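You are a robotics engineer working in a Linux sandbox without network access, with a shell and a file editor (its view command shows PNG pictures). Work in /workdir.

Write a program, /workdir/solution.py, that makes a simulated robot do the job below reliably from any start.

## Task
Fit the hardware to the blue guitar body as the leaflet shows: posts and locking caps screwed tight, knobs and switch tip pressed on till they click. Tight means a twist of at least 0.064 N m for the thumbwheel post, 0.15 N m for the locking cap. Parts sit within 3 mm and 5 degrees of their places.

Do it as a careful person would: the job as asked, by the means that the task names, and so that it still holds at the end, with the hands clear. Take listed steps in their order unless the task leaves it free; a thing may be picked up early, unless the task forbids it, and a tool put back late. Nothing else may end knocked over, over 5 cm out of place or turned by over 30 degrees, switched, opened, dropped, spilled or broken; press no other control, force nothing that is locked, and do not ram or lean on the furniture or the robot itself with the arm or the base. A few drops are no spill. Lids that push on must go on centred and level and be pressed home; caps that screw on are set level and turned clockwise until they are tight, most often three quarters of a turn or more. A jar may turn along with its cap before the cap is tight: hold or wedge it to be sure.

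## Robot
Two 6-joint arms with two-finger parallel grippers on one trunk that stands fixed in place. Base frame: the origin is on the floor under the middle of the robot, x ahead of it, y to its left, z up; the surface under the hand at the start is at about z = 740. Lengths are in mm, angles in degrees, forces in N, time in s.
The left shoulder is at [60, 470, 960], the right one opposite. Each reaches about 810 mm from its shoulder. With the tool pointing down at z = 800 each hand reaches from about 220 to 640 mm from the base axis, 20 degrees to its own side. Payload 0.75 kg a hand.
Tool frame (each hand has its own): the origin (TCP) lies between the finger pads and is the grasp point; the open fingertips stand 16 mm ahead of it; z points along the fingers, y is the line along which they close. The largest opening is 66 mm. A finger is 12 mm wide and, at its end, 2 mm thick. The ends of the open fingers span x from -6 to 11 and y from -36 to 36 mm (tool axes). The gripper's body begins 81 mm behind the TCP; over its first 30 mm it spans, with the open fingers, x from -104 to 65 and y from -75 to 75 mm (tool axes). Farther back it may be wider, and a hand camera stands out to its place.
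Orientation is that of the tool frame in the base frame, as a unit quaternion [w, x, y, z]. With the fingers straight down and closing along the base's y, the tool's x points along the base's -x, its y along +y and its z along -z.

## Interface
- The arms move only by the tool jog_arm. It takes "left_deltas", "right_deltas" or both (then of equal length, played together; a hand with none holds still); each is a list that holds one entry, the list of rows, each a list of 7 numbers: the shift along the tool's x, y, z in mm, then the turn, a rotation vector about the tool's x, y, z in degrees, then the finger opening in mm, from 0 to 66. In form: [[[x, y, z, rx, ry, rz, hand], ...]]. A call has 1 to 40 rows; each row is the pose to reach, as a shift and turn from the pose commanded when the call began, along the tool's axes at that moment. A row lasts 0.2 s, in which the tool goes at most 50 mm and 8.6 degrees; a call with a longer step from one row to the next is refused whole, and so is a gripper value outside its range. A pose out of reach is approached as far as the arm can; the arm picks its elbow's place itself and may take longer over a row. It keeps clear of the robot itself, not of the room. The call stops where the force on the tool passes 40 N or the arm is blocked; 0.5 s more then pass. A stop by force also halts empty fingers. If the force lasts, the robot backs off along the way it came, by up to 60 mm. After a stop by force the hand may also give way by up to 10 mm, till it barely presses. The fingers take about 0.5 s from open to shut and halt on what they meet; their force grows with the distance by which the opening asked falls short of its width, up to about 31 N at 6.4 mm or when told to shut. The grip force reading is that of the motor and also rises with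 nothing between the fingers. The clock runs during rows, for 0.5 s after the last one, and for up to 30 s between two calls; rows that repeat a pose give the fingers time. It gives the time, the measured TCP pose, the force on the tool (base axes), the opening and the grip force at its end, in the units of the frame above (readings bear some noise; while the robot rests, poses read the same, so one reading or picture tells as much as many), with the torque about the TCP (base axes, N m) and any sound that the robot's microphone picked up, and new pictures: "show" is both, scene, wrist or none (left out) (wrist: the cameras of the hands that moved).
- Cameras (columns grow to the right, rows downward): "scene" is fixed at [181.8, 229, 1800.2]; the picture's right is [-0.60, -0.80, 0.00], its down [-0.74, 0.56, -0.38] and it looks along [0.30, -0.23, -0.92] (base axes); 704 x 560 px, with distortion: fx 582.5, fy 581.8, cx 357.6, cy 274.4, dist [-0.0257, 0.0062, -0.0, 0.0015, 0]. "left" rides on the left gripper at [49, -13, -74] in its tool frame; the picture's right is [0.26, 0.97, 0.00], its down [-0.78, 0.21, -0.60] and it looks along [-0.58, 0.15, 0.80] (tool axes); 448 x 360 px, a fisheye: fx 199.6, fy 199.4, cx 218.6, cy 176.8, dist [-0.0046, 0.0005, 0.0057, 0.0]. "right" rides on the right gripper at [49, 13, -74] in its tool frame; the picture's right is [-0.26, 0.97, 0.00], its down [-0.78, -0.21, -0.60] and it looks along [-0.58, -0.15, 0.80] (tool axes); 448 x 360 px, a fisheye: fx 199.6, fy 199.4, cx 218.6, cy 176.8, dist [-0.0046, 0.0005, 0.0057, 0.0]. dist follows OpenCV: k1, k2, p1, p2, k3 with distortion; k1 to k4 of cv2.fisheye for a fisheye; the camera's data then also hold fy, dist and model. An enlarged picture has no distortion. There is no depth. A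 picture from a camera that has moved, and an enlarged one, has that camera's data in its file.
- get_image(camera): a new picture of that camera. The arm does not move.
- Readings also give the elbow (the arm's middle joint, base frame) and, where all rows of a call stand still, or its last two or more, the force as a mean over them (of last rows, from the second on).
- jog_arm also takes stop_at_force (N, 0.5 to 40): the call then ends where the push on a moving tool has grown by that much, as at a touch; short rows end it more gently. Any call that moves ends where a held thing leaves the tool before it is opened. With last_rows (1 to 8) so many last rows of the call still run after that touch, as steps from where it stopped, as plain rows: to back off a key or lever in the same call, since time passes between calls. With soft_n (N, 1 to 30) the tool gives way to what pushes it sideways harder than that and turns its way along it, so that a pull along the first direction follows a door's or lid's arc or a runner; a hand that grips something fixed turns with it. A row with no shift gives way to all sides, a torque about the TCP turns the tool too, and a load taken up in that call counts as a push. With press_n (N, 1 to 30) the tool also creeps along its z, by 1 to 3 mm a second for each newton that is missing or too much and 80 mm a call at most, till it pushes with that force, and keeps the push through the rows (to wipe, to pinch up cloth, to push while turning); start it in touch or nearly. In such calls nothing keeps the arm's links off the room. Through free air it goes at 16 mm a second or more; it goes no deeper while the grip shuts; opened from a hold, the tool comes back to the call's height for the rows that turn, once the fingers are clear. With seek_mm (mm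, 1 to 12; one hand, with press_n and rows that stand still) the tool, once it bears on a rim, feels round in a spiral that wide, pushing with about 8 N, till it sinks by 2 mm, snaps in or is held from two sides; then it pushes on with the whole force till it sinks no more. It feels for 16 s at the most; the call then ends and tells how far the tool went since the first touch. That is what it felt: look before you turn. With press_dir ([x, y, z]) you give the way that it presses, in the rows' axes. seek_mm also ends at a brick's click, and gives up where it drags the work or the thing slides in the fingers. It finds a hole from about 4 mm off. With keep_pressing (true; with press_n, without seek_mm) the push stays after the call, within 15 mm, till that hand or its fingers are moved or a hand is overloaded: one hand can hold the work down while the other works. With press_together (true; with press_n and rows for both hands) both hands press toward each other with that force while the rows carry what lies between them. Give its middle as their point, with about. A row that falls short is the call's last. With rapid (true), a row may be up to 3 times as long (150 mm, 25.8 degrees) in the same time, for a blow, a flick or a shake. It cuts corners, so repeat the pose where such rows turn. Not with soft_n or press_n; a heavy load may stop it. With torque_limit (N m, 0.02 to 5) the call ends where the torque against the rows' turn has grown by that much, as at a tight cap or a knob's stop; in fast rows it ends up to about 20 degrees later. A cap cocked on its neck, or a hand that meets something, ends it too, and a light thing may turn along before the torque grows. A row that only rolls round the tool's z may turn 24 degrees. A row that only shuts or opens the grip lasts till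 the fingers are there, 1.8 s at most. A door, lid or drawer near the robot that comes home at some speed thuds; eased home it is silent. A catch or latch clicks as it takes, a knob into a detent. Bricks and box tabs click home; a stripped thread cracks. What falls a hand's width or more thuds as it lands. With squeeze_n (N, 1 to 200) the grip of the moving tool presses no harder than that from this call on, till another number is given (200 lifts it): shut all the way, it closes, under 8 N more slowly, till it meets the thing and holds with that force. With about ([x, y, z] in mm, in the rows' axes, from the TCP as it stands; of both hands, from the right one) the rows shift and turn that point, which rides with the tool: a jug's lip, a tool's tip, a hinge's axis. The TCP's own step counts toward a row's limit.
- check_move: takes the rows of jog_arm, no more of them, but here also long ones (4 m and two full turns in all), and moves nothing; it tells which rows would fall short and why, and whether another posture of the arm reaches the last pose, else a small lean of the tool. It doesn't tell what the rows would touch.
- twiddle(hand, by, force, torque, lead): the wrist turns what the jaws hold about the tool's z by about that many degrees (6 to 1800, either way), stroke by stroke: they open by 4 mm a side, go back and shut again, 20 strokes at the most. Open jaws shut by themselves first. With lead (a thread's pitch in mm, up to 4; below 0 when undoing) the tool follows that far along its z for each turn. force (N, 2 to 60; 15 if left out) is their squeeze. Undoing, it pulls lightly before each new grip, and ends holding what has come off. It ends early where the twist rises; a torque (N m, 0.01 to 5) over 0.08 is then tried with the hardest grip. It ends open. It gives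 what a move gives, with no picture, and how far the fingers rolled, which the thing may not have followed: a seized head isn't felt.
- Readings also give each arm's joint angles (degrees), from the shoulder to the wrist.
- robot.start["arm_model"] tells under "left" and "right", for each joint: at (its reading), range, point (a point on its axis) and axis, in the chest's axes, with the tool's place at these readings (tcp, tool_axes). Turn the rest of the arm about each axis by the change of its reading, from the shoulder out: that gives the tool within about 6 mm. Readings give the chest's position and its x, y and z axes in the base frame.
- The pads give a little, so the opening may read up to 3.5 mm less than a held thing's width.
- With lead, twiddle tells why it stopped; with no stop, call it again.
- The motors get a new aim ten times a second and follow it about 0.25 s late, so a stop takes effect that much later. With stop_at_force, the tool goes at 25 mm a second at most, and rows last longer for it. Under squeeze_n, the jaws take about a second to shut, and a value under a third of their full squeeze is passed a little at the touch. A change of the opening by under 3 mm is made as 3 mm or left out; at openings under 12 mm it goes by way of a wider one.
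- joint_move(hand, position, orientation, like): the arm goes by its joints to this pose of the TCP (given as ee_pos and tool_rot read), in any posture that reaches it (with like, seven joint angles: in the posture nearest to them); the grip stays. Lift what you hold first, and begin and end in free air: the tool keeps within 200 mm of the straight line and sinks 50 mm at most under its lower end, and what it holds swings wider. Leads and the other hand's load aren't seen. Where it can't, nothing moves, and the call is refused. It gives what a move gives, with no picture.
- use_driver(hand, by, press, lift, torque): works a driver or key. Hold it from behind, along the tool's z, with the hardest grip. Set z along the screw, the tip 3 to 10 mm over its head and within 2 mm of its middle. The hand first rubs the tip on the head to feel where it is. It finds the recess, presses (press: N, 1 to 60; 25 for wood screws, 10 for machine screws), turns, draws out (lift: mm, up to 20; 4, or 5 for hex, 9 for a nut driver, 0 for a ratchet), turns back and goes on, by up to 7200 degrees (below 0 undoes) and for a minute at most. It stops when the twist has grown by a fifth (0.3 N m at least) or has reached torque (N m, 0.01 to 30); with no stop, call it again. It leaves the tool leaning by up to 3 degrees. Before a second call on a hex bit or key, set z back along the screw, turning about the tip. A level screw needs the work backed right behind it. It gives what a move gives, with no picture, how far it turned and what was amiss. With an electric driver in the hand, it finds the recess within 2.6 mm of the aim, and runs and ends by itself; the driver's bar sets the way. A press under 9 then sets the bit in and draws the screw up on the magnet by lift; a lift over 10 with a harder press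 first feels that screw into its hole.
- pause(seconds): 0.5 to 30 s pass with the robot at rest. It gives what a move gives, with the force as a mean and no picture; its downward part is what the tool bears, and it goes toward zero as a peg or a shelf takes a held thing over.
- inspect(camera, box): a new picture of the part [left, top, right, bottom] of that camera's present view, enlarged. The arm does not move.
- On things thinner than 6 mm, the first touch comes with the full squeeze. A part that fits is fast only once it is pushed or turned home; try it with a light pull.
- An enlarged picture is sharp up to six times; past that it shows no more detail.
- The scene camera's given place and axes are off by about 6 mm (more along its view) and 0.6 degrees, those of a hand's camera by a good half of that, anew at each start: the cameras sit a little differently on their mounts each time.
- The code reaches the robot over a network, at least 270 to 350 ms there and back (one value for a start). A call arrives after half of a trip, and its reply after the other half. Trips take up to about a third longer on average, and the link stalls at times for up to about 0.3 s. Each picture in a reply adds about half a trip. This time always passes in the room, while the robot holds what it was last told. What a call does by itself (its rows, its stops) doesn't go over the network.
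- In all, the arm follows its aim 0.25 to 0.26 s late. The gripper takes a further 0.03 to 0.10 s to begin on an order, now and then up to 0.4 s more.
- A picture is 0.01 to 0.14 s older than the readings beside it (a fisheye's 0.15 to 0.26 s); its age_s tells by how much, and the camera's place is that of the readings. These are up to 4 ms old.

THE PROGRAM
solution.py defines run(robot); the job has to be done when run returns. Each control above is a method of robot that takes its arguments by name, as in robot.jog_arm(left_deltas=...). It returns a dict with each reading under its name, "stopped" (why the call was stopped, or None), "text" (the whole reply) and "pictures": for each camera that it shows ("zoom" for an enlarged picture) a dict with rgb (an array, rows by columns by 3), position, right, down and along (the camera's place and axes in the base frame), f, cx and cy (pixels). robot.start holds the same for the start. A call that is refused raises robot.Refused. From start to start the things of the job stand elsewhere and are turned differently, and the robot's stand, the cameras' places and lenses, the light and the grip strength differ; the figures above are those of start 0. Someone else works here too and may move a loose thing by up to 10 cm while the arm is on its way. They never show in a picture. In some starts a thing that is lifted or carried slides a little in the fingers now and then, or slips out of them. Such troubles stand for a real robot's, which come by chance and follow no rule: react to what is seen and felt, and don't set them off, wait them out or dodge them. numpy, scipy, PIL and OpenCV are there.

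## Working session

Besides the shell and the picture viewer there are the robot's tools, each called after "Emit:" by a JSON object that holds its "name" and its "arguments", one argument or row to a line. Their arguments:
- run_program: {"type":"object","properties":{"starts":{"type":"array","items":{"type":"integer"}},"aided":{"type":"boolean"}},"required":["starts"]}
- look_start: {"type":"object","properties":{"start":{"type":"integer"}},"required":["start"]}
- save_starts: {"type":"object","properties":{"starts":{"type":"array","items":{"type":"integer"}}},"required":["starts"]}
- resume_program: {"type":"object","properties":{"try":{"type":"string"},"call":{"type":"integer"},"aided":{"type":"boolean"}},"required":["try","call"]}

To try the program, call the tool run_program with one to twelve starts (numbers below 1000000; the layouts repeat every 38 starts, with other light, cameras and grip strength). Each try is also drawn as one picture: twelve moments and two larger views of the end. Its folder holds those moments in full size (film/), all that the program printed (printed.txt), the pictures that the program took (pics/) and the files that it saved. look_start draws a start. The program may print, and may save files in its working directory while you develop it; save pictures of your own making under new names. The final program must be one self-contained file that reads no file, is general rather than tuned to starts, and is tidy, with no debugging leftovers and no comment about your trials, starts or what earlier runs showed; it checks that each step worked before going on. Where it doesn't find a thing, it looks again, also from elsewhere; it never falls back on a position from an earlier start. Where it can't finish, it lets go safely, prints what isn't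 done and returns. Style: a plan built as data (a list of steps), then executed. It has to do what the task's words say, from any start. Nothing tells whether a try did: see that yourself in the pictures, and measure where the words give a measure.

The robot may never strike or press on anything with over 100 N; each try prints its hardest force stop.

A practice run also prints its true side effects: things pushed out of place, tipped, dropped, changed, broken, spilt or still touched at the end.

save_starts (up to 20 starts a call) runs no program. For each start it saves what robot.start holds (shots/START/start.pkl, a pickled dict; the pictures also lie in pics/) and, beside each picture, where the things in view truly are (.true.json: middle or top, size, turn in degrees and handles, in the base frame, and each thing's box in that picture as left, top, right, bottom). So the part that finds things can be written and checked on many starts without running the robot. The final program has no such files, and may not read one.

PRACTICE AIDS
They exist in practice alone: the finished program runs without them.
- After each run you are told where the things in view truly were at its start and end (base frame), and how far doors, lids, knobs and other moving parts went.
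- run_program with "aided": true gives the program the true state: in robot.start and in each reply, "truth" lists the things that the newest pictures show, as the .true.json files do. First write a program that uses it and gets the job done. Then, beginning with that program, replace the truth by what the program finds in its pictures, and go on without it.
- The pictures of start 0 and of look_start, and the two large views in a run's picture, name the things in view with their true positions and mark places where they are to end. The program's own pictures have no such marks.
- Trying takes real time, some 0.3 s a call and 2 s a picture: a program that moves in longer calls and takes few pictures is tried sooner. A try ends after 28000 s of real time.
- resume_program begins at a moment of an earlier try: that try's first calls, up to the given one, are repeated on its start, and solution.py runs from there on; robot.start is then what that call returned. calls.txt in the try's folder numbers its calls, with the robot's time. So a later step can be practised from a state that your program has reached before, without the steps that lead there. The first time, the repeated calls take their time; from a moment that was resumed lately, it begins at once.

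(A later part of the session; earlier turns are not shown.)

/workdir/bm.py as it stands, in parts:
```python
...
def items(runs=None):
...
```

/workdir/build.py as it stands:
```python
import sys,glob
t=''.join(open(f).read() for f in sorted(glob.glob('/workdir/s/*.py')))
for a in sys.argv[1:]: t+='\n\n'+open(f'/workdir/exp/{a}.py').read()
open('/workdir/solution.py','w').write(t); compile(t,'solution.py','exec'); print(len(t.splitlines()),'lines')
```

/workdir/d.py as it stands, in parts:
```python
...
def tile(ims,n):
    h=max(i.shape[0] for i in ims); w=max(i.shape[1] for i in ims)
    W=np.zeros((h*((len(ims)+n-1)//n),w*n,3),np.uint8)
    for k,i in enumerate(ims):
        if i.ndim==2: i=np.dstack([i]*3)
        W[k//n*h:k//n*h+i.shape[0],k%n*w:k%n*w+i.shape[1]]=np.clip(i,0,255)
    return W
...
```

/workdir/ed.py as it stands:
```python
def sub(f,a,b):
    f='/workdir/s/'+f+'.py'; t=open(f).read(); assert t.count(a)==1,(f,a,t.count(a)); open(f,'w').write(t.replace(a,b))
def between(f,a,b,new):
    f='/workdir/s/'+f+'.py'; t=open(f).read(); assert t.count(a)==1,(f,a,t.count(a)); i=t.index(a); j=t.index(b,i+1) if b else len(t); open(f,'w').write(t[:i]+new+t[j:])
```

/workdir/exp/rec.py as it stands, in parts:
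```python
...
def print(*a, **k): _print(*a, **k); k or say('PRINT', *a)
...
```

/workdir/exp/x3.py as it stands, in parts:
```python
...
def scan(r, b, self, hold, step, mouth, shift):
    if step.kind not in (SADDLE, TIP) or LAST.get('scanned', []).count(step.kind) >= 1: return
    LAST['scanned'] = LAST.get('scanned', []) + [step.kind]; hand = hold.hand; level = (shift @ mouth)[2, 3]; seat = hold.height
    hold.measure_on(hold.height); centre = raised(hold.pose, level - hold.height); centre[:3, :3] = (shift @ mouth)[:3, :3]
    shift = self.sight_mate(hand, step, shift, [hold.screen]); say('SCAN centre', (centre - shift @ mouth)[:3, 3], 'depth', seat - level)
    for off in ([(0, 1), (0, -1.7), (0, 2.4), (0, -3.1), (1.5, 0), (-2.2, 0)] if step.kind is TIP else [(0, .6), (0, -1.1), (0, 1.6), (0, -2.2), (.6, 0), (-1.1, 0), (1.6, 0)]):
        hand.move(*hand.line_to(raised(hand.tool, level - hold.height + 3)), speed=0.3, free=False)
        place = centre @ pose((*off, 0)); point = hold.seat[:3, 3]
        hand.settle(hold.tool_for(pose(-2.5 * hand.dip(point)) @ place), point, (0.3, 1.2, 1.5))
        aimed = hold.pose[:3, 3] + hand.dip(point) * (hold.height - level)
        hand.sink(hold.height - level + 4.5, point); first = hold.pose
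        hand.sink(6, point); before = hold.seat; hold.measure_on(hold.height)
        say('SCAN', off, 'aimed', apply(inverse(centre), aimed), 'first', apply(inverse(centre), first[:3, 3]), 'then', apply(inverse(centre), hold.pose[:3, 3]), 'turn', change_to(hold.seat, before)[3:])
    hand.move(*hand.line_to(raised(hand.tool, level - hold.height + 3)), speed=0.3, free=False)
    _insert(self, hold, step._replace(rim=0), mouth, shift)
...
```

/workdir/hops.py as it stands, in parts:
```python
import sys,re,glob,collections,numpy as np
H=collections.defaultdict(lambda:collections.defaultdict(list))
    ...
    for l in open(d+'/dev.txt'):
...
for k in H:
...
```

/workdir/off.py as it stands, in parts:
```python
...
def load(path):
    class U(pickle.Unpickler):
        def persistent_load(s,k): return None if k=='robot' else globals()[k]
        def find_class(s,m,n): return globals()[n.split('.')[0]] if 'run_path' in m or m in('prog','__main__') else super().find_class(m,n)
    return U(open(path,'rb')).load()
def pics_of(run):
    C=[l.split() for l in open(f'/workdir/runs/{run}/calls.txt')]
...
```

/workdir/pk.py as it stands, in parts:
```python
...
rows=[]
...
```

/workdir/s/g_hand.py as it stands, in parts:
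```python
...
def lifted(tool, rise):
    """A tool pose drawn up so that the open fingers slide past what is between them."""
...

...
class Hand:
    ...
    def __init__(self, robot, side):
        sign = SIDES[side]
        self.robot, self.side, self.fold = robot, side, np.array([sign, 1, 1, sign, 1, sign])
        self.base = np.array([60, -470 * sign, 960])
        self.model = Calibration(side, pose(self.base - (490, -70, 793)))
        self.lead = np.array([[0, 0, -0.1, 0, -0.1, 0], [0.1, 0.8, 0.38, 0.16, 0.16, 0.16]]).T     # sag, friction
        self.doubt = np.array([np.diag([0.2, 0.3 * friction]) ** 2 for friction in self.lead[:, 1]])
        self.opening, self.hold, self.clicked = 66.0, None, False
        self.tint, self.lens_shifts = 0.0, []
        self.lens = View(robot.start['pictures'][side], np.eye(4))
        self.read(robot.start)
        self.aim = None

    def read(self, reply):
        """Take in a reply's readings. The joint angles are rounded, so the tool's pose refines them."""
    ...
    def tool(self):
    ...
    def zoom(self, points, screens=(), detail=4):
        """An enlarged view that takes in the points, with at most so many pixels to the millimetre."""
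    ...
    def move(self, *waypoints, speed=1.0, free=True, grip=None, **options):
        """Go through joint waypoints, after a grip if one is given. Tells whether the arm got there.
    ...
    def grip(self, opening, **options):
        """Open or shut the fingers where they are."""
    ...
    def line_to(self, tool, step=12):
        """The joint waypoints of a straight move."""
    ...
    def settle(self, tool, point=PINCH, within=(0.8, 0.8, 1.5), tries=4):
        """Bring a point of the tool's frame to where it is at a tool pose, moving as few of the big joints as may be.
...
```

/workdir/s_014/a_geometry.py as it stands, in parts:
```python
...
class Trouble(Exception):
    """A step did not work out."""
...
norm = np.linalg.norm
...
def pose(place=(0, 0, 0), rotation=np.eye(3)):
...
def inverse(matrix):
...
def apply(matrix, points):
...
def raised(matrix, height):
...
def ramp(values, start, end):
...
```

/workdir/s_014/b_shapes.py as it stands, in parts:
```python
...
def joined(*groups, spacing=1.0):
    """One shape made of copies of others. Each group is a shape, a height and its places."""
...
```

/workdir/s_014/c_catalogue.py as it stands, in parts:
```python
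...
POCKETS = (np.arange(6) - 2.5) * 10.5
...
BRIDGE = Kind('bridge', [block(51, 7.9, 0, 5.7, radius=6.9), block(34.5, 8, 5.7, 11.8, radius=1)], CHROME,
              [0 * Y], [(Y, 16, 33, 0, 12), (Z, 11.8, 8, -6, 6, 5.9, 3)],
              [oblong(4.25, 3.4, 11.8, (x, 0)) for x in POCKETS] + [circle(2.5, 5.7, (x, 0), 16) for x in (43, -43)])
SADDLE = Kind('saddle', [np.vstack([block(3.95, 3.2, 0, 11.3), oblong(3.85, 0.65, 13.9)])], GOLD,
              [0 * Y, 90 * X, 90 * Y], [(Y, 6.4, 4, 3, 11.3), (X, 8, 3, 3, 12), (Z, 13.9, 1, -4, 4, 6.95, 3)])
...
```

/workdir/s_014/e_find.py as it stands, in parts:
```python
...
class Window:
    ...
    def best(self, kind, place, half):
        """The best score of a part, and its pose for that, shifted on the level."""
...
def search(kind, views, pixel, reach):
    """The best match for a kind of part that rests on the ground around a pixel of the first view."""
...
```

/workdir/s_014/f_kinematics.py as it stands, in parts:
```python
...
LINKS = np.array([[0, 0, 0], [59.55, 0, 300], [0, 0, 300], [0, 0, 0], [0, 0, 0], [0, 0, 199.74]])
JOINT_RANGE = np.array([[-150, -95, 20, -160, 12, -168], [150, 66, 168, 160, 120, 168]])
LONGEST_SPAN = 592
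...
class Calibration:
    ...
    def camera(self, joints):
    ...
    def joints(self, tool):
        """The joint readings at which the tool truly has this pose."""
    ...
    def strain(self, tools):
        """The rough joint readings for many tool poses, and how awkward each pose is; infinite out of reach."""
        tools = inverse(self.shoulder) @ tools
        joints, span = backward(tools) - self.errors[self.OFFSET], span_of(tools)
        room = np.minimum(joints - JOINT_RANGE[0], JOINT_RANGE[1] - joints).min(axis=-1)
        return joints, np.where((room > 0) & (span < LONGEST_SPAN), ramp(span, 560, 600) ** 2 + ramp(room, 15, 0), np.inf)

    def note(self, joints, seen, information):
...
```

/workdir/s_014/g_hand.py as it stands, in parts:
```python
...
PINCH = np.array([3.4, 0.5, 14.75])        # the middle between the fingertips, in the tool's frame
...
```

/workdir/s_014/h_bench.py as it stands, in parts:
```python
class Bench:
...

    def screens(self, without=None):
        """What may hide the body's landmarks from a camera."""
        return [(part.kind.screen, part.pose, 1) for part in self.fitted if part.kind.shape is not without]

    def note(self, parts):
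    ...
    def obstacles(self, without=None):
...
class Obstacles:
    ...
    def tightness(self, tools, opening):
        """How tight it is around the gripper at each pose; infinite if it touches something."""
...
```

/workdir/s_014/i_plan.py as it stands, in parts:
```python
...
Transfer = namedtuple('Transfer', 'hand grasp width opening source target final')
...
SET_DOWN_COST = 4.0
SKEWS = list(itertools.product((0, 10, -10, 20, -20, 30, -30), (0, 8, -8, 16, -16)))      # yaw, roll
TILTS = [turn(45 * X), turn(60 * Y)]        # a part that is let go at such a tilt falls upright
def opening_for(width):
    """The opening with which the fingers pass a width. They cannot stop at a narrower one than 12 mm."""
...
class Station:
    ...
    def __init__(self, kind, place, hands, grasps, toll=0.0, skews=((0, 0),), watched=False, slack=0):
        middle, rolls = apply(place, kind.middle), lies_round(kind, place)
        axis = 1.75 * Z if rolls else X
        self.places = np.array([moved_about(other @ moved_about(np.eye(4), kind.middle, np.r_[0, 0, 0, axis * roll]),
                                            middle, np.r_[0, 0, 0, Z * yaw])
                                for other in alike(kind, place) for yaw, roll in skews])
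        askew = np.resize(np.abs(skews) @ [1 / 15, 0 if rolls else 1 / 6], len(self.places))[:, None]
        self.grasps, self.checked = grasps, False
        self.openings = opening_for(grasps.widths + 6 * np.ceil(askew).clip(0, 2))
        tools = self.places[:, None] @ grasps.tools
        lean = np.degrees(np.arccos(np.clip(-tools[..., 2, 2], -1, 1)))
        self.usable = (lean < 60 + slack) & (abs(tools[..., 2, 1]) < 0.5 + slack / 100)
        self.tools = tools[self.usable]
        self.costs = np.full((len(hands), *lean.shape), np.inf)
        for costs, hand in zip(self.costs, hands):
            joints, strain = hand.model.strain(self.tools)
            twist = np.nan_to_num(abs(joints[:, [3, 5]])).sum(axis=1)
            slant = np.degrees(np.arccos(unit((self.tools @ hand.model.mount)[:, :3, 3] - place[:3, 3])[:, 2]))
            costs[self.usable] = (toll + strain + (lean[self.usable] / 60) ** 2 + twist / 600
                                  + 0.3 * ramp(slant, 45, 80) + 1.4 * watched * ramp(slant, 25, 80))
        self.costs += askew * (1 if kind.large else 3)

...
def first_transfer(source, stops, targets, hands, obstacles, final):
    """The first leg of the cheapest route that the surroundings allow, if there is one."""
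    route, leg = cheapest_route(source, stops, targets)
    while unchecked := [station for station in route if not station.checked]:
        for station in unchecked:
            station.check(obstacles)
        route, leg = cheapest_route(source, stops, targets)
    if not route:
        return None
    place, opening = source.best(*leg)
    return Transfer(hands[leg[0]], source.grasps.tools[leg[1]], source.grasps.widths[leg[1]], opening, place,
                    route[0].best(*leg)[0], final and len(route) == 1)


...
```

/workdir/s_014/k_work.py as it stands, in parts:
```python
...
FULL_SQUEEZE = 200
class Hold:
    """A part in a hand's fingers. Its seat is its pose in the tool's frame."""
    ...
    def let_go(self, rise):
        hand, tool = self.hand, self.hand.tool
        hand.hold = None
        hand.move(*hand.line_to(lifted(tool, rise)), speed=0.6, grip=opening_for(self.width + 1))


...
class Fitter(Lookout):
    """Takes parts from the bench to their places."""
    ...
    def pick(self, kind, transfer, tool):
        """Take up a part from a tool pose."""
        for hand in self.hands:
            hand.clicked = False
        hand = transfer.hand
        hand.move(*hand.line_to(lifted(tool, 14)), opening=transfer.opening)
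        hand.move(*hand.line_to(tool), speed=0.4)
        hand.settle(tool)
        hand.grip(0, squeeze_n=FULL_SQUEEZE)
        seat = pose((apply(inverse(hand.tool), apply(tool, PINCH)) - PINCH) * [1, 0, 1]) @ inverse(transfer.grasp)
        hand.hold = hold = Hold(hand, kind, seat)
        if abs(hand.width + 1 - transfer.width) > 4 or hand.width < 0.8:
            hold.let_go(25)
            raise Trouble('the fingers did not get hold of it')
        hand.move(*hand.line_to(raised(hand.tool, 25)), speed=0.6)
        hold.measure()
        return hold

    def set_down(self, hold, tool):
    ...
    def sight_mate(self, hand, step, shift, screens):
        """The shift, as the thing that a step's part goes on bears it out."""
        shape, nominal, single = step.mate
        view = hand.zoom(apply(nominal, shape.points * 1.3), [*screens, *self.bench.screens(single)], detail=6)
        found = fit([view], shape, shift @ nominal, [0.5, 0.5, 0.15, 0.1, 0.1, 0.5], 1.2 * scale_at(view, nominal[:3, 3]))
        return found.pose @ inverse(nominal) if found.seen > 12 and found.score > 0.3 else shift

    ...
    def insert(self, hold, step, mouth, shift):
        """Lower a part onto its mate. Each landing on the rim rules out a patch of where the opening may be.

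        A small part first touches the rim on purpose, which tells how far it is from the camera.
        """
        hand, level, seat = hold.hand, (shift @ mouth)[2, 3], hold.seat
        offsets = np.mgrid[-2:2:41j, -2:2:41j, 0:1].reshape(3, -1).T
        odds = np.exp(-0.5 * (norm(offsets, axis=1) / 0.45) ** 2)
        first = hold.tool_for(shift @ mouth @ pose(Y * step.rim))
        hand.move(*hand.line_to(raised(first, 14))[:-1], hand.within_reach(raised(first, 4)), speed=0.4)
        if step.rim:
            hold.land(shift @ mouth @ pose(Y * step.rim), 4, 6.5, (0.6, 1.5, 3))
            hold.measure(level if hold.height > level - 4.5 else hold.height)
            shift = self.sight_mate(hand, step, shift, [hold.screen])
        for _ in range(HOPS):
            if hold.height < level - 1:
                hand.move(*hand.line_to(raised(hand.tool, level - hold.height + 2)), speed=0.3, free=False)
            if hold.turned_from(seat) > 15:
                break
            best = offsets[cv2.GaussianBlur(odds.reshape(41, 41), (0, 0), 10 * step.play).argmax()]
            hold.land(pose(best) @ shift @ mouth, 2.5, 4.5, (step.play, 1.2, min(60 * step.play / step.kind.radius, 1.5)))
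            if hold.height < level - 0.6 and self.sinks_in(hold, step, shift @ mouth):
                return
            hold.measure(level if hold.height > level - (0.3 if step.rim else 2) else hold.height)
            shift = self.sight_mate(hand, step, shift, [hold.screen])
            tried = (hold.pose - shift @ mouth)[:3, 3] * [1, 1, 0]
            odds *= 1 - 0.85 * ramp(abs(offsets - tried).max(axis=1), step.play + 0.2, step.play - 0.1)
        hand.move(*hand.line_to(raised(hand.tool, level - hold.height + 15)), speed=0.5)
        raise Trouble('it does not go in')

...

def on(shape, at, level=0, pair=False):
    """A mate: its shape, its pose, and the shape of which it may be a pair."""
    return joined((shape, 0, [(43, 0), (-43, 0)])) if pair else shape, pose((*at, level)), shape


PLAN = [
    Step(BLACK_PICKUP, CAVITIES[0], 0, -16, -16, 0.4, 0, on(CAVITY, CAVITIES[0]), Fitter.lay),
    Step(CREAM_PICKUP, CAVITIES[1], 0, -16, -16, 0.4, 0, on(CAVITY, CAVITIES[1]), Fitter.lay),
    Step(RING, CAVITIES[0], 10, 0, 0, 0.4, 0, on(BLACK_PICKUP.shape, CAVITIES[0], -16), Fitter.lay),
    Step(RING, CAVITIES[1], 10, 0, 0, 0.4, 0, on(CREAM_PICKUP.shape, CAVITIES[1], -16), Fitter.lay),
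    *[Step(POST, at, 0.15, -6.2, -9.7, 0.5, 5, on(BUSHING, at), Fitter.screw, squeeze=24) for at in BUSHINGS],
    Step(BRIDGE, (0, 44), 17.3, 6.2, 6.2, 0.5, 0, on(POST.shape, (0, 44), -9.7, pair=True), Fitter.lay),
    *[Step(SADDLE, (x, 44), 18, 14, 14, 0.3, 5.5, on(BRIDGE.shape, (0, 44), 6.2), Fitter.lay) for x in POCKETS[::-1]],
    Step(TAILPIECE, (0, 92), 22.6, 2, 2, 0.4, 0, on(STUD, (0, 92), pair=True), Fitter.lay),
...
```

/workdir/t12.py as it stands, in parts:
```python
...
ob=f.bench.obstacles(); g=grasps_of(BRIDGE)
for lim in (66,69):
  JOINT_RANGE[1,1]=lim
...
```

```bash
cd /workdir && python3 hops.py 014; python3 pk.py 014 | cut -c1-220; python3 - <<'E'
import re,glob,collections,numpy as np
W=collections.defaultdict(list)
for d in sorted(glob.glob('runs/01[234]_start*')):
    w=None
    for l in open(d+'/dev.txt'):
        m=re.search(r' plan (.*?) \[.* w (\S+) (left|right)',l)
        if m: k=(m[1],m[2]); w=1
        m=re.search(r'measure .* w (\S+)$',l)
        if m and w: W[k].append(float(m[1])+1-float(k[1])); w=None
for k,v in sorted(W.items()): print(k,len(v),np.sort(v)[:4].round(1),np.median(v).round(1),np.sort(v)[-4:].round(1))
E
```

```text
pickup
   0: 1 1 | 1: 1 1 | 4: 1 1 | 6: 1 1 | 7: 1 1 | 8: 1 1 | 9: 1 1 | 10: 1 1 | 12: 1 1 | 13: 1 1 | 14: 1 1 | 18: 1 1
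ring
   0: 2 1 | 1: 1 1 | 4: 1 1 | 6: 1 1 | 7: 1 1 | 8: 1 1 | 9: 1 1 | 10: 1 1 | 12: 1 1 | 13: 1 2 | 14: 1 1 | 18: 1 1
post
   0: 1 1 | 1: 1 1 | 4: 3 1 | 6: 1 1 | 7: 1 1 | 8: 1 1 | 9: 2 1 | 10: 6(r-38) 1 | 12: 1 1 | 13: 1 1 | 14: 1 1 | 18: 1 3
bridge
   0: 3 | 4: 4 3 | 6: 1 | 7: 2 | 8: 2 | 9: 1 | 10: 1 | 13: 1 | 14: 2 | 18: 2
saddle
   0: 3(l-15x) 1(l-8) 1(l-15) 1(l-8) 1(l0) 1(l0) | 4: 2(l-38) 2(l-30) 8(l-30) 1(l-23) 17!(l-30) 4(l-23) 1(l-23) | 6: 1(r-23) 3(r-23) 1(r-15) 1(r-23) 2(r-15) 1(r-23) | 7: 1(l-30x) 1(l-23) 1(l-23) 1(l-15) 4(l-15) 1(l-8) | 8: 7(l-38x) 1(l-45) 10(l-45) 3(l-38) 4(l-45) 9(l-30) | 9: 2(r-23) 2(r-23) 1(r-23) 10(r-23) 12(r-23) 5(r-23) 1(r-8) | 10: 1(l-45x) 4(l-30) 7(l-30) 5(l-30) 4(l-30) 1(l-23) | 13: 17!(l-38x) 17!(l-38x) 6(l-30x) 11(r0) 1(r0) 17!(l-45) 17!(l-45) 17!(l-45) 17!(l-45) 2(l-45) 17!(l-38) | 14: 1(l-15x) 1(l-8) 1(l-15) 1(l-8) 1(l0) 1(l8) | 18: 1(l-15) 2(l-8) 3(l-8) 1(l-8) 3(l0) 6(l0)
tailpiece
   0: 1 | 1: 1 | 4: 1 | 6: 1 | 7: 1 | 8: 1 | 9: 3 | 10: 1 | 12: 8(l-23) | 14: 1 | 18: 1
cap
   0: 1 1 | 1: 1 1 | 4: 1 1 | 6: 1 1 | 7: 2 1 | 8: 1 1 | 9: 1 1 | 10: 1 1 | 12: 1 1 | 14: 1 1 | 18: 2 2
knob
   0: 1 1 1 | 1: 1 1 2 | 4: 1 1 1 | 6: 1 1 1 | 7: 1 3 3 | 8: 1 1 1 | 9: 1 1 1 | 10: 2 1 1 | 12: 1 1 5 | 14: 2 3 1 | 18: 1 1 1
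tip
   0: 1 | 1: 1 | 6: 1 | 7: 1 | 8: 1 | 9: 1 | 10: 1 | 12: 1 | 14: 2 | 18: 1
319 lateral [0.9 1.4 2.  2.6 4.5] z [-2.6 -1.7 -0.6  0.1  0.8  2.4  6.7]
014_start1 [425 1070 bridge [ 3.98 -2.29  9.39] [ 4.31 -3.42  8.75] 4 [427 1080] PRINT bridge at (0, 44): the fingers did not get hold of it; looking again
014_start10 [118 269 cream pickup [ 1.55 -3.07  4.98] [ 1.19 -1.37  5.27] 4 [121 273] measure [5.69 -3.17 9.81 6.86 1.94 0.96] sc 0.46 last 0.20 y -1.53 w 37.8
014_start10 [182 407 pickup ring [ 1.07 -0.7   0.43] [2.08 0.25 1.99] 4 [185 410] measure [0.93 0.15 -0.73 -0.28 -0.11 0.15] sc 0.94 last 0.47 y 0.64 w 45.6
014_start10 [565 1335 bridge [-4.41  1.21  1.76] [-4.18  0.95  1.62] 5 [568 1339] measure [1.26 -0.14 -2.26 1.35 0.65 1.2 ] sc 0.70 last 0.49 y 0.54 w 15.4
014_start10 [836 1815 saddle [-3.05 -0.59  1.1 ] [ 1.58 -0.29  1.82] 4 [839 1818] measure [-0.3 0.36 1.35 -3.63 2.42 -3.07] sc 0.81 last 0.80 y 0.29 w 5.3
014_start12 [597 1548 tailpiece [-1.95 -2.39  1.57] [-1.82 -0.95  1.32] 4 [600 1551] measure [-0.07 1.12 0.3 -3.7 -1.83 -0.66] sc 0.70 last 0.51 y 1.21 w 17.2
014_start12 [883 2187 locking cap [4.45 0.92 9.62] [ 0.32 -1.93  0.22] 4 [886 2191] measure [0.93 -0.41 -0.33 0.35 2.7 0.6 ] sc 0.70 last 0.35 y 0.16 w 18.8
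014_start13 [583 1385 saddle [ 1.98 -0.34  3.76] [-0.31  0.53 -0.12] 3 [586 1388] measure [0.08 0.02 -0.64 0.02 -0.09 -0.23] sc 0.91 last 0.86 y 0.50 w 6.8
014_start18 [198 416 thumbwheel post [ 0.2  -2.25  0.49] [-0.63  0.42 -2.52] 4 [201 420] measure [-1.05 -25.59 1.19 179.07 -3.01 16.89] sc 0.69 last 0.76 y 1.25 w 4.8
014_start4 [455 1130 bridge [ 3.96 -1.13  7.04] [-6.43  0.34 -4.15] 4 [458 1134] measure [0.74 0.96 -4.09 8.2 0.62 1.47] sc 0.16 last 0.25 y 2.30 w 11.8
014_start4 [558 1364 bridge [-0.15 -0.72  1.7 ] [ 0.85 -0.36  2.66] 4 [561 1367] measure [-1.34 -0.14 0.52 -0.25 -0.37 0.37] sc 0.61 last 0.21 y 0.36 w 11.8
014_start4 [895 1975 saddle [-0.66 -0.41 -1.34] [ 2.13 -0.13  1.45] 4 [898 1978] measure [-0.07 -0.57 -0.34 3.69 -0.21 0.18] sc 0.78 last 0.76 y 0.35 w 5.3
014_start4 [1531 3373 knob [1.51 3.18 0.55] [-0.7   0.56 -0.4 ] 1 [1534 3376] measure [0.67 -0.39 0.01 -2.2 -0.39 2.56] sc 0.60 last 0.33 y 0.15 w 22.6
014_start6 [532 1323 bridge [ 4.86  1.31 10.83] [ 5.11  1.06 10.51] 4 [534 1328] PRINT bridge at (0, 44): the fingers did not get hold of it; looking again
014_start7 [457 1142 bridge [-0.98  2.94 -0.66] [-0.36  0.26  0.58] 1 [460 1145] measure [3.75 -0.04 -1.36 0.08 -2.9 -1.47] sc 0.44 last 0.32 y 0.37 w 15.5
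014_start7 [711 1597 tailpiece [ 2.52 -0.33  0.7 ] [ 1.36 -1.29  2.31] 4 [714 1600] measure [0.36 -0.05 1.11 0.86 0.1 0.45] sc 0.71 last 0.47 y 0.56 w 17.3
014_start9 [764 1707 saddle [2.55 0.35 2.41] [1.42 1.34 3.23] 4 [767 1711] measure [-0.08 -0.28 0.48 1.18 1.05 2.09] sc 0.80 last 0.94 y 0.45 w 5.5
('black pickup', '38.0') 17 [0.2 0.3 0.3 0.3] 0.4 [0.4 0.4 0.5 0.5]
('bridge', '11.8') 1 [1.] 1.0 [1.]
('bridge', '16.0') 13 [-3.2  0.   0.2  0.2] 0.3 [0.4 0.4 0.4 0.5]
('cream pickup', '38.0') 24 [0.2 0.2 0.3 0.3] 0.4 [0.4 0.5 0.8 1.4]
('knob', '24.4') 34 [-1.2 -1.2 -1.2 -1.2] -0.9 [-0.7 -0.7 -0.7 -0.6]
('locking cap', '20.0') 25 [-0.6 -0.5 -0.4 -0.4] -0.3 [-0.2 -0.2 -0.1 -0.1]
('pickup ring', '47.0') 39 [-0.5 -0.5 -0.5 -0.5] -0.4 [-0.2 -0.2 -0.1 -0.1]
('pickup ring', '9.4') 3 [-0.2 -0.2 -0.2] -0.2 [-0.2 -0.2 -0.2]
('saddle', '6.4') 68 [-0.3 -0.3 -0.3 -0.3] -0.2 [0.  0.1 0.2 0.2]
('saddle', '8.0') 20 [-0.4 -0.4 -0.4 -0.4] -0.4 [-0.2 -0.2 -0.2 -0.2]
('switch tip', '10.0') 11 [-1.  -0.9 -0.9 -0.8] -0.8 [-0.7 -0.7 -0.6 -0.6]
('switch tip', '17.9') 1 [1.1] 1.1 [1.1]
('tailpiece', '17.6') 18 [0.6 0.6 0.6 0.6] 0.6 [0.7 0.7 0.7 0.8]
('thumbwheel post', '22.0') 38 [-0.7 -0.7 -0.7 -0.6] -0.5 [-0.3 -0.3 -0.3 -0.3]
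('thumbwheel post', '4.0') 1 [-0.2] -0.2 [-0.2]
('thumbwheel post', '6.1') 3 [-0.3 -0.3 -0.3] -0.3 [-0.3 -0.3 -0.3]
```

```bash
cd /workdir && cat > e1.py <<'E'
from ed import *
sub('f_kinematics','[150, 66, 168','[150, 69, 168')
sub('f_kinematics',"""        return joints, np.where((room > 0) & (span < LONGEST_SPAN), ramp(span, 560, 600) ** 2 + ramp(room, 15, 0), np.inf)
""","""        strain = ramp(span, 560, 600) ** 2 + ramp(room, 15, 0) + 3 * ramp(joints[..., 1], 64, 69)
        return joints, np.where((room > 0) & (span < LONGEST_SPAN), strain, np.inf)
""")
sub('i_plan','(0, 10, -10, 20, -20, 30, -30)','(0, 10, -10, 20, -20, 30, -30, 40, -40)')
sub('i_plan','np.ceil(askew).clip(0, 2)','np.ceil(askew).clip(0, 3)')
sub('i_plan',"""            twist = np.nan_to_num(abs(joints[:, [3, 5]])).sum(axis=1)
""","""            for tool in [tool for other, tool in hand.setbacks if other is kind and norm(tool[:3, 3] - middle) < 70]:
                strain += 3 * ramp(norm(self.tools[:, :3, :3] - tool[:3, :3], axis=(1, 2)), 0.8, 0.2)
            twist = np.nan_to_num(abs(joints[:, [3, 5]])).sum(axis=1)
""")
sub('i_plan',"""    place, opening = source.best(*leg)
    return Transfer(hands[leg[0]], source.grasps.tools[leg[1]], source.grasps.widths[leg[1]], opening, place,
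                    route[0].best(*leg)[0], final and len(route) == 1)
""","""    (place, least), grasp = source.best(*leg), source.grasps.tools[leg[1]]
    opening = min(np.minimum(least + np.array([0, 2.5, 5]), 66),
                  key=lambda wide: obstacles.tightness(place @ grasp, wide) - 0.05 * wide)
    return Transfer(hands[leg[0]], grasp, source.grasps.widths[leg[1]], opening, place, route[0].best(*leg)[0],
                    final and len(route) == 1)
""")
sub('g_hand',"""        self.tint, self.lens_shifts = 0.0, []
""","""        self.tint, self.lens_shifts = 0.0, []
        self.setbacks = []           # kinds of part, and tool poses from which they could not be taken or put in
""")
sub('h_bench',"""    def screens(self, without=None):
        \"\"\"What may hide the body's landmarks from a camera.\"\"\"
        return [(part.kind.screen, part.pose, 1) for part in self.fitted if part.kind.shape is not without]
""","""    def screens(self, without=()):
        \"\"\"What may hide the body's landmarks from a camera.\"\"\"
        return [(part.kind.screen, part.pose, 1) for part in self.fitted if part.kind.shape not in without]
""")
between('k_work',"        hand.move(*hand.line_to(lifted(tool, 14)), opening=transfer.opening)","        hand.move(*hand.line_to(raised(hand.tool, 25)), speed=0.6)",
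"""        hand.move(*hand.line_to(lifted(tool, 14)), opening=transfer.opening)
        hand.settle(lifted(tool, 14), within=(1.2, 3, 4), tries=2)
        hand.move(*hand.line_to(tool), speed=0.4)
        if around := hand.tool[2, 3] < tool[2, 3] + 4.5:
            hand.settle(tool)
            hand.grip(0, squeeze_n=FULL_SQUEEZE)
        seat = pose((apply(inverse(hand.tool), apply(tool, PINCH)) - PINCH) * [1, 0, 1]) @ inverse(transfer.grasp)
        hand.hold = hold = Hold(hand, kind, seat)
        if not (around and -2.2 < hand.width + 1 - transfer.width < 4):
            hand.setbacks.append((kind, tool))
            hold.let_go(25)
            raise Trouble('the fingers did not get hold of it')
""")
sub('k_work',"""        hand, tool = self.hand, self.hand.tool
        hand.hold = None
        hand.move(*hand.line_to(lifted(tool, rise)), speed=0.6, grip=opening_for(self.width + 1))
""","""        \"\"\"Open the fingers, if they are shut on something, and draw them up.\"\"\"
        hand, holding = self.hand, self.hand.width > max(self.hand.opening, 1) + 1
        hand.hold = None
        hand.move(*hand.line_to(lifted(hand.tool, rise)), speed=0.6, grip=opening_for(self.width + 1) if holding else None)
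""")
sub('k_work',"""        shape, nominal, single = step.mate
        view = hand.zoom(apply(nominal, shape.points * 1.3), [*screens, *self.bench.screens(single)], detail=6)
""","""        shape, nominal, members = step.mate
        points = apply(nominal, shape.points * 1.3)
        view = hand.zoom(points[norm(points[:, :2] - step.at, axis=1) < step.kind.radius + 24],
                         [*screens, *self.bench.screens(members)], detail=6)
""")
sub('k_work',"odds = np.exp(-0.5 * (norm(offsets, axis=1) / 0.45) ** 2)","odds = (1 + (norm(offsets, axis=1) / 0.7) ** 2) ** -2")
sub('k_work',"raised(hand.tool, level - hold.height + 2)), speed=0.3","raised(hand.tool, level - hold.height + 3)), speed=0.3")
sub('k_work',"shift @ mouth, 2.5, 4.5,","shift @ mouth, 3.3, 4.5,")
sub('k_work',"""        hand.move(*hand.line_to(raised(hand.tool, level - hold.height + 15)), speed=0.5)
""","""        hand.setbacks.append((step.kind, hand.tool))
        hand.move(*hand.line_to(raised(hand.tool, level - hold.height + 15)), speed=0.5)
""")
between('k_work','def on(shape, at','PLAN = [','''def on(shape, at, level=0, pair=False):
    """A mate: its shape, its pose, and the shapes that it is made of."""
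    return joined((shape, 0, [(43, 0), (-43, 0)])) if pair else shape, pose((*at, level)), [shape]


def on_bridge(pocket):
    """The bridge as a mate, with the saddles that are put in before the one for this pocket."""
    groups = (BRIDGE.shape, 0, [(0, 0)]), (SADDLE.shape, 7.8, [(x, 0) for x in POCKETS if x > pocket])
    return joined(*groups), pose((0, 44, 6.2)), [BRIDGE.shape, SADDLE.shape]


''')
sub('k_work',"on(BRIDGE.shape, (0, 44), 6.2), Fitter.lay)","on_bridge(x), Fitter.lay)")
E
python3 e1.py && python3 build.py rec x5 && cat mock.py | head -80
```

```text
2466 lines
"""mock.py STATE steps : run steps against a kinematic stand-in (no vision) to catch slips in the code"""
from off import *
import traceback
class Mock:
    class Refused(Exception): pass
    def __init__(s,f): s.f=f; s.cmd={h.side:forward(h.joints) for h in f.hands}; s.w={h.side:h.width for h in f.hands}; s.t=0; s.n=0; s.want=20; s.turns=0; s.pic=pic(sorted(glob.glob('/workdir/runs/011_start0/pics/*zoom.png'))[0])
    def reply(s,stopped=None,text=''):
        r={'text':text,'stopped':stopped}; s.n+=1
        for h in s.f.hands:
            q=backward(s.cmd[h.side]); q=q-h.offset(q,0); T=forward(q); h.mockq=q
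            r.update({f'{h.side}_joint angles':np.insert(q*h.fold,2,0),f'{h.side}_ee_pos':T[:3,3]+h.base,f'{h.side}_tool_rot':np.roll(Rotation.from_matrix(T[:3,:3]).as_quat(),1),f'{h.side}_grip_width':s.w[h.side]})
        return r
    def jog_arm(s,**k):
        side='left' if 'left_deltas' in k else 'right'; rows=np.array(k[side+'_deltas'][0]); assert np.isfinite(rows).all() and len(rows)<=40; json.dumps(k)
        s.cmd[side]=s.cmd[side]@pose(rows[-1,:3],turn(rows[-1,3:6])); s.w[side]=rows[-1,6] or s.want; s.t+=len(rows)*.2+.9
        if 'torque_limit' in k and sys._getframe(3).f_locals['self'].turned>1440: return s.reply('torque')
        return s.reply(None,'snap' if sys._getframe(2).f_code.co_name=='push' else '')
    def joint_move(s,hand,position,orientation):
        h=next(h for h in s.f.hands if h.side==hand); s.cmd[hand]=pose(position-h.base,Rotation.from_quat(np.roll(orientation,-1)).as_matrix()); return s.reply()
    def inspect(s,camera,box):
        h=next(h for h in s.f.hands if h.side==camera); C=pose(np.median(h.lens_shifts,axis=0))@forward(h.joints)@MOUNTS[camera]; s.t+=.6
        return {'pictures':{'zoom':{**s.pic,'position':C[:3,3]+h.base,'right':C[:3,0],'down':C[:3,1],'along':C[:3,2]}}}
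def fit(views,shape,start,spread,reach,expected=None): return Fit(start,.7,np.eye(6),50)
def again(self,hand,part):
    self.bench.forget(part); v=hand.zoom(ball(middle_of(part),20)); part=Found(part.kind,part.pose if part.score else raised(part.pose,rise_to_rest(part.kind,part.pose)),.7); self.bench.note([part]); return part,v
Lookout.look_again=again
_pick=Fitter.pick
def pick(s,kind,tr,tool): M.want=tr.width-1; return _pick(s,kind,tr,tool)
Fitter.pick=pick
_sp=Fitter.sight_place
def sp(s,st):
    v=_sp(s,st); d=v.eye-st.place(st.seat)[:3,3]; LOG.append('%s%.0f/%.0f'%(s.out[0].side[0],angle_between(d,Z),norm(d))); return v
Fitter.sight_place=sp
_bs=best_stroke
def best_stroke(*a):
    r=_bs(*a); LOG.append('stroke %s %d lean %.0f'%(r[0].side,5*len(r[1])-5,angle_between(r[1][0][:3,2],-Z))); return r
_plan=plan
def plan(*a):
    r=_plan(*a); r and LOG.append('[%s %s %.0f>%.0f]'%(r.hand.side[0],'F' if r.final else 'via',angle_between((r.source@r.grasp)[:3,2],-Z),angle_between((r.target@r.grasp)[:3,2],-Z))); return r
import d; d.fit,d.plan,d.best_stroke=fit,plan,best_stroke
class _T(Twist):
    def withdraw(s,**k): LOG.append('n%d/%.0f'%(s.strokes,s.turned)); return super().withdraw(**k)
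d.Twist=_T
def state(path):
    f=load(path); f.bench.loose=[Found(p.kind,p.pose,p.score) for p in f.bench.loose]; f.bench.fitted=[Found(p.kind,p.pose,1) for p in f.bench.fitted]; return f
if __name__=='__main__':
    f=state(sys.argv[1]); M=Mock(f)
    for h in f.hands: h.robot=M; h.aim=None; h.learn=lambda *a:0; h.lead[:,1]*=.1
    for k in eval(sys.argv[2]):
        LOG=[]; t=time.process_time(); t0=M.t
        try: f.carry_out(PLAN[k])
        except Trouble as e: print('TROUBLE',e)
        print(k,PLAN[k].name,'sim %.0f cpu %.0f'%(M.t-t0,time.process_time()-t),*LOG,flush=True)
    if len(sys.argv)>3: exec(sys.argv[3])
```

```bash
cd /workdir && python3 - <<'E'
from ed import *
sub('k_work',"self.hand.width > max(self.hand.opening, 1) + 1","self.hand.width > self.hand.opening + 0.8")
t=open('off.py').read()
t=t.replace("    return U(open(path,'rb')).load()\n","    f=U(open(path,'rb')).load()\n    for h in f.hands: h.__dict__.setdefault('setbacks',[])\n    return f\n")
open('off.py','w').write(t)
E
cat d.py; python3 build.py rec x5; timeout 560 python3 mock.py runs/013_start2/state_56_0.pkl 'range(20)'
```

```text
import sys,pickle,json,os,glob,time
from PIL import Image
for _f in sorted(glob.glob('/workdir/s/*.py')): exec(compile(open(_f).read(),_f,'exec'))
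np.set_printoptions(precision=2,suppress=True,linewidth=200)
def save(name,im): Image.fromarray(np.clip(im,0,255).astype(np.uint8)).save('/workdir/pics/'+name+'.png')
def tile(ims,n):
    h=max(i.shape[0] for i in ims); w=max(i.shape[1] for i in ims)
    W=np.zeros((h*((len(ims)+n-1)//n),w*n,3),np.uint8)
    for k,i in enumerate(ims):
        if i.ndim==2: i=np.dstack([i]*3)
        W[k//n*h:k//n*h+i.shape[0],k%n*w:k%n*w+i.shape[1]]=np.clip(i,0,255)
    return W
def draw(v,items,text='',k=1,crop=None):
    im=cv2.resize(v.rgb,None,fx=k,fy=k,interpolation=cv2.INTER_CUBIC).copy()
    for i,(sh,T) in enumerate(items):
        e=v.edges_of(sh,T)
        for u in e.pixels: 
            a=np.round((u+.5)*k-.5).astype(int); im[a[1],a[0]]=[(0,255,0),(255,0,255),(0,255,255),(255,255,0)][i%4]
    if crop is not None:
        c,r=crop; c=np.clip((np.array(c)*k).astype(int),r,np.array(im.shape[1::-1])-r); im=im[c[1]-r:c[1]+r,c[0]-r:c[0]+r].copy()
    cv2.putText(im,text,(3,14),0,.45,(0,0,0),3); cv2.putText(im,text,(3,14),0,.45,(255,255,255),1); return im
def ortho(v,z,x0,x1,y0,y1,s):
    A,B=np.meshgrid(np.arange(x1,x0,-s),np.arange(y1,y0,-s),indexing='ij')
    return cv2.remap(v.rgb,v.project(np.stack([A,B,np.full_like(A,z,float)],-1)).astype(np.float32),None,cv2.INTER_LINEAR)
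OFF={0:(0,0),1:(50,0),2:(50,-100),3:(50,-100),4:(100,0),5:(50,0),6:(100,-150),7:(50,0),8:(0,-100),9:(50,-100),10:(50,-50),11:(50,0),12:(100,0),13:(0,-100),14:(0,0),15:(0,-50),16:(50,0),17:(50,-50),18:(0,0),19:(100,-50)}
from scipy.spatial import cKDTree
def tune(build,p0,sd,groups,reaches=(8,6,4,3,3,3),quiet=False):
    """groups: list of dict(views=[(view,key)], pose, cov, exp); build(p,key)->Shape"""
    p=np.array(p0,float); n=len(p); sd=np.broadcast_to(sd,n)
    for reach in reaches:
        keys={k for g in groups for v,k in g['views']}
        S={k:build(p,k) for k in keys}; SP={k:[build(p+.02*np.eye(n)[j],k) for j in range(n)] for k in keys}
        H=np.diag(1/sd**2); b=(p0-p)/sd**2; subs=[]; sc=[]
        for g in groups:
            T=g['pose']; Js=[];ws=[];rs=[]
            for v,k in g['views']:
                e=v.edges_of(S[k],T)
                if not len(e.points): continue
                off,st=v.edges_near(e,reach); sg=reach/3.2; m=st*np.exp(-.5*(off/sg)**2); w=m.sum(1)/(m.sum(1)+.15)*e.weights/sg**2; r=(m*off).sum(1)/(m.sum(1)+1e-9)
                sc.append(np.average(m.max(1),weights=e.weights))
                J=np.zeros((len(r),n))
                for j in range(n):
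                    e2=v.edges_of(SP[k][j],T); dd,i=cKDTree(np.c_[e2.points,abs(e2.normals)*3]).query(np.c_[e.points,abs(e.normals)*3])
                    J[:,j]=np.clip(((e2.pixels[i]-e.pixels)*e.normals).sum(1)/.02,-60,60)*(dd<3)*(abs((e2.normals[i]*e.normals).sum(1))>.98)
                    J[abs(J[:,j])>4*norm(e.slopes,axis=1),j]=0
                Js.append(np.c_[J,e.slopes,np.radians(np.cross(e.points-T[:3,3],e.slopes)),e.outward]); ws.append(w); rs.append(r)
            J=np.vstack(Js); w=np.concatenate(ws)/4; r=np.concatenate(rs)
            A=J.T@(J*w[:,None]); c=J.T@(w*r); P=np.eye(7)/.25**2; cov=np.array(g['cov'],float); P[:6,:6]=np.linalg.inv(np.diag(cov**2) if cov.ndim==1 else cov)
            A[n:,n:]+=P; c[n:]+=P@np.r_[change_to(g['exp'],T),0]
            H+=A[:n,:n]-A[:n,n:]@np.linalg.solve(A[n:,n:],A[n:,:n]); b+=c[:n]-A[:n,n:]@np.linalg.solve(A[n:,n:],c[n:]); subs.append((A,c))
        x=np.linalg.solve(H,b); p+=x
        for g,(A,c) in zip(groups,subs):
            y=np.linalg.solve(A[n:,n:],c[n:]-A[n:,:n]@x); g['pose']=moved(g['pose'],y[:6]); g['bloom']=y[6]
    if not quiet: print('p',p,'\n  sd',np.sqrt(np.diag(np.linalg.inv(H))),'score',np.mean(sc).round(2))
    return p
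2466 lines
0 black pickup at (0, 0) sim 68 cpu 1 [l via 18>15] [r F 8>8] r43/154
1 cream pickup at (0, -88) sim 66 cpu 1 [l via 15>15] [r F 8>8] r43/154
2 pickup ring at (0, 0) sim 71 cpu 1 [l via 0>0] [r F 15>15] r46/153
3 pickup ring at (0, -88) sim 70 cpu 1 [l via 0>0] [r F 15>15] r46/153
4 thumbwheel post at (43, 44) sim 283 cpu 2 [r F 25>23] r43/141 stroke right 60 lean 25 n33/1595
5 thumbwheel post at (-43, 44) sim 213 cpu 1 [r F 38>53] r30/143 stroke right 180 lean 0 n18/1595
6 bridge at (0, 44) sim 35 cpu 1 [r F 15>15] r45/155
7 saddle at (26.25, 44) sim 82 cpu 1 [l via 0>0] [r F 30>30] r44/134
8 saddle at (15.75, 44) sim 72 cpu 1 [l via 0>0] [r F 22>23] r44/134
9 saddle at (5.25, 44) sim 73 cpu 1 [l via 7>8] [r F 22>23] r44/134
10 saddle at (-5.25, 44) sim 73 cpu 1 [l via 23>23] [r F 23>23] r44/134
11 saddle at (-15.75, 44) sim 73 cpu 1 [l via 22>23] [r F 22>23] r44/134
12 saddle at (-26.25, 44) sim 53 cpu 1 [l F 45>45] l44/134
13 tailpiece at (0, 92) sim 42 cpu 1 [r F 23>23] r45/156
14 locking cap at (43, 92) sim 245 cpu 1 [r F 30>30] r22/136 stroke right 85 lean 35 n26/1595
15 locking cap at (-43, 92) sim 251 cpu 2 [r via 2>15] [r F 38>53] r32/136 stroke right 135 lean 20 n20/1595
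16 knob at (-92, 18) sim 47 cpu 1 [r F 0>0] r34/139
17 knob at (-108, 72) sim 49 cpu 1 [r F 0>0] r44/139
18 knob at (-92, 128) sim 52 cpu 1 [r F 15>15] r44/139
TROUBLE no switch tip is to be seen
19 switch tip at (78, -144) sim 337 cpu 96
```

```bash
cd /workdir && python3 t12.py 2>&1 | cut -c1-230 | tail -30
```

```text
     1 (42, 8) lean 46.0 roll 8.0 w 16.0 tips [-2.41  0.    5.33] fing 1.9 hous 20.6 6.2 6.2 0.5 pen [0, -1, -2] [ 20.65  64.25  52.31 -48.77  31.91  78.6 ]
     1 (42, -8) lean 46.0 roll 8.0 w 16.0 tips [3.6  0.   6.24] fing 3.0 hous 21.7 6.0 6.0 0.8 pen [0, -1, -2] [ 20.71  63.89  52.85 -49.02  31.83  78.92]
66 reach 116 checked 6 16.894386691339562
     1 (40, -16) lean 40.0 roll -16.0 w 16.0 tips [1.83 0.   8.38] fing -0.7 hous 5.2 7.8 16.9 1.3 pen [] [  17.94   65.29   48.66  -27.96   30.89 -114.55]
     1 (40, 16) lean 40.0 roll -16.0 w 16.0 tips [-1.83  0.    8.38] fing -0.7 hous 5.2 7.8 16.9 1.3 pen [] [  17.94   65.29   48.66  -27.96   30.89 -114.55]
     1 (40, 16) lean 40.0 roll -16.0 w 16.0 tips [0.67 0.   8.41] fing -0.7 hous 5.3 8.2 17.2 1.3 pen [] [  17.78   65.83   47.54  -27.36   31.34 -115.33]
66 reach 498 checked 8 16.683151882771995
     1 (42, -16) lean 40.0 roll -16.0 w 16.0 tips [1.83 0.   8.38] fing -0.7 hous 5.2 7.6 16.7 1.3 pen [] [  17.47   64.81   49.66  -25.82   29.43 -118.18]
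     1 (42, 16) lean 40.0 roll -16.0 w 16.0 tips [-1.83  0.    8.38] fing -0.7 hous 5.2 7.6 16.7 1.3 pen [] [  17.47   64.81   49.66  -25.82   29.43 -118.18]
     1 (42, -16) lean 40.0 roll -16.0 w 16.0 tips [-0.67  0.    8.41] fing -0.7 hous 5.3 8.0 17.0 1.3 pen [] [  17.32   65.35   48.53  -25.22   29.91 -118.95]
66 reach 0 checked 0 inf
66 reach 86 checked 0 inf
69 reach 810 checked 382 6.141918202557522
     1 (40, -8) lean 46.0 roll 8.0 w 16.0 tips [3.6  0.   6.24] fing 3.0 hous 21.7 6.1 6.1 0.8 pen [0, -1, -2] [ 21.16  64.65  51.24 -49.24  34.04  80.48]
     1 (40, 8) lean 46.0 roll 8.0 w 16.0 tips [-3.6   0.    6.24] fing 3.0 hous 21.7 6.1 6.1 0.8 pen [0, -1, -2] [ 21.16  64.65  51.24 -49.24  34.04  80.48]
     1 (40, -8) lean 46.0 roll 8.0 w 16.0 tips [2.41 0.   5.33] fing 1.9 hous 20.6 6.4 6.4 0.5 pen [0, -1, -2] [ 21.1   65.02  50.7  -49.01  34.12  80.17]
69 reach 1708 checked 606 5.81514206599878
     1 (42, 8) lean 46.0 roll 8.0 w 16.0 tips [-2.41  0.    5.33] fing 1.9 hous 20.6 6.0 6.0 0.5 pen [0, -1, -2] [ 20.65  64.25  52.31 -48.77  31.91  78.6 ]
     1 (42, -8) lean 46.0 roll 8.0 w 16.0 tips [2.41 0.   5.33] fing 1.9 hous 20.6 6.0 6.0 0.5 pen [0, -1, -2] [ 20.65  64.25  52.31 -48.77  31.91  78.6 ]
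     1 (42, -8) lean 46.0 roll 8.0 w 16.0 tips [3.6  0.   6.24] fing 3.0 hous 21.7 5.8 5.8 0.8 pen [0, -1, -2] [ 20.71  63.89  52.85 -49.02  31.83  78.92]
69 reach 342 checked 36 8.706552590353812
     1 (40, -8) lean 46.0 roll 8.0 w 16.0 tips [-0.35  0.    8.47] fing 1.9 hous 18.0 8.7 8.7 1.2 pen [] [ 20.66  68.2   44.46 -45.39  36.65  76.39]
     1 (40, 8) lean 46.0 roll 8.0 w 16.0 tips [0.35 0.   8.47] fing 1.9 hous 18.0 8.7 8.7 1.2 pen [] [ 20.66  68.2   44.46 -45.39  36.65  76.39]
     1 (40, -8) lean 46.0 roll 8.0 w 16.0 tips [2.12 0.   8.12] fing 0.5 hous 17.6 8.3 8.9 1.1 pen [0] [ 20.83  67.71  45.58 -46.07  36.33  77.32]
69 reach 952 checked 50 8.177457653115173
     1 (42, -8) lean 46.0 roll 8.0 w 16.0 tips [-0.35  0.    8.47] fing 1.9 hous 18.0 8.1 8.2 1.2 pen [] [ 20.23  67.32  46.32 -45.02  34.4   74.77]
     1 (42, 8) lean 46.0 roll 8.0 w 16.0 tips [0.35 0.   8.47] fing 1.9 hous 18.0 8.1 8.2 1.2 pen [] [ 20.23  67.32  46.32 -45.02  34.4   74.77]
     1 (42, 8) lean 46.0 roll 8.0 w 16.0 tips [-2.12  0.    8.12] fing 0.5 hous 17.6 7.8 8.4 1.1 pen [0] [ 20.39  66.83  47.42 -45.76  34.07  75.73]
69 reach 0 checked 0 inf
69 reach 520 checked 0 inf
```

```bash
cd /workdir && python3 - <<'E'
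from ed import *
between('i_plan',"        askew = np.resize(","        tools = self.places","""        yaws, tilts = np.tile(np.abs(skews), (len(self.places) // len(skews), 1)).T[..., None]
        askew = yaws / 15 + (not rolls) * tilts / 6
        self.grasps, self.checked = grasps, False
        self.openings = opening_for(grasps.widths + 6 * np.ceil(askew).clip(0, 2) + kind.large * 16 * ramp(yaws, 20, 40))
""")
E
sed -i 's/for lim in (66,69)/for lim in (69,)/; s/for sk in (SKEWS,.*$/for sk in (SKEWS,):/' t12.py; python3 t12.py 2>&1 | cut -c1-230 | tail -30; sed -n 58,92p s/i_plan.py
```

```text
['bridge [ 197.2 -301.9  -40.7] t8 h119 sc0.78']
69 reach 810 checked 314 6.178750417261189
     1 (40, 8) lean 46.0 roll 8.0 w 16.0 tips [-2.38  0.    7.83] fing 3.7 hous 23.1 6.2 6.2 0.9 pen [0] [ 21.05  64.71  50.82 -48.79  34.21  79.88]
     1 (40, -8) lean 46.0 roll 8.0 w 16.0 tips [2.38 0.   7.83] fing 3.7 hous 23.1 6.2 6.2 0.9 pen [0] [ 21.05  64.71  50.82 -48.79  34.21  79.88]
     1 (40, 8) lean 46.0 roll 8.0 w 16.0 tips [-1.19  0.    6.91] fing 2.7 hous 22.0 6.4 6.4 0.7 pen [0] [ 20.99  65.08  50.27 -48.56  34.29  79.57]
69 reach 342 checked 12 14.976424300222124
     1 (40, -8) lean 46.0 roll 8.0 w 16.0 tips [-0.35  0.    8.47] fing 0.1 hous 18.0 8.7 15.0 1.2 pen [] [ 20.66  68.2   44.46 -45.39  36.65  76.39]
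     1 (40, 8) lean 46.0 roll 8.0 w 16.0 tips [0.35 0.   8.47] fing 0.1 hous 18.0 8.7 15.0 1.2 pen [] [ 20.66  68.2   44.46 -45.39  36.65  76.39]
     1 (40, -8) lean 46.0 roll 8.0 w 16.0 tips [2.12 0.   8.12] fing -0.2 hous 17.6 8.3 16.3 1.1 pen [] [ 20.83  67.71  45.58 -46.07  36.33  77.32]
69 reach 0 checked 0 inf

def nearest_alike(kind, place, other):
    """Of the poses in which a part looks the same, the one nearest to another."""
    relative = place[:3, :3].T @ other[:3, :3]
    angle = np.degrees(np.arctan2(relative[1, 0] - relative[0, 1], relative[0, 0] + relative[1, 1]))
    return place @ pose(rotation=turn(Z * (angle if kind.round else 180 * round(angle / 180))))


class Station:
    """A place where a part lies or could be put, and what each hand's grasps cost there.

    skews: turns by which the fingers may meet the part askew; it gives way as they shut.
    watched: whether the hand's camera needs a good view of it.
    slack: how much farther than usual the tool may lean.
    """

    def __init__(self, kind, place, hands, grasps, toll=0.0, skews=((0, 0),), watched=False, slack=0):
        middle, rolls = apply(place, kind.middle), lies_round(kind, place)
        axis = 1.75 * Z if rolls else X
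        self.places = np.array([moved_about(other @ moved_about(np.eye(4), kind.middle, np.r_[0, 0, 0, axis * roll]),
                                            middle, np.r_[0, 0, 0, Z * yaw])
                                for other in alike(kind, place) for yaw, roll in skews])
        yaws, tilts = np.tile(np.abs(skews), (len(self.places) // len(skews), 1)).T[..., None]
        askew = yaws / 15 + (not rolls) * tilts / 6
        self.grasps, self.checked = grasps, False
        self.openings = opening_for(grasps.widths + 6 * np.ceil(askew).clip(0, 2) + kind.large * 16 * ramp(yaws, 20, 40))
        tools = self.places[:, None] @ grasps.tools
        lean = np.degrees(np.arccos(np.clip(-tools[..., 2, 2], -1, 1)))
        self.usable = (lean < 60 + slack) & (abs(tools[..., 2, 1]) < 0.5 + slack / 100)
        self.tools = tools[self.usable]
        self.costs = np.full((len(hands), *lean.shape), np.inf)
        for costs, hand in zip(self.costs, hands):
            joints, strain = hand.model.strain(self.tools)
            for tool in [tool for other, tool in hand.setbacks if other is kind and norm(tool[:3, 3] - middle) < 70]:
                strain += 3 * ramp(norm(self.tools[:, :3, :3] - tool[:3, :3], axis=(1, 2)), 0.8, 0.2)
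```

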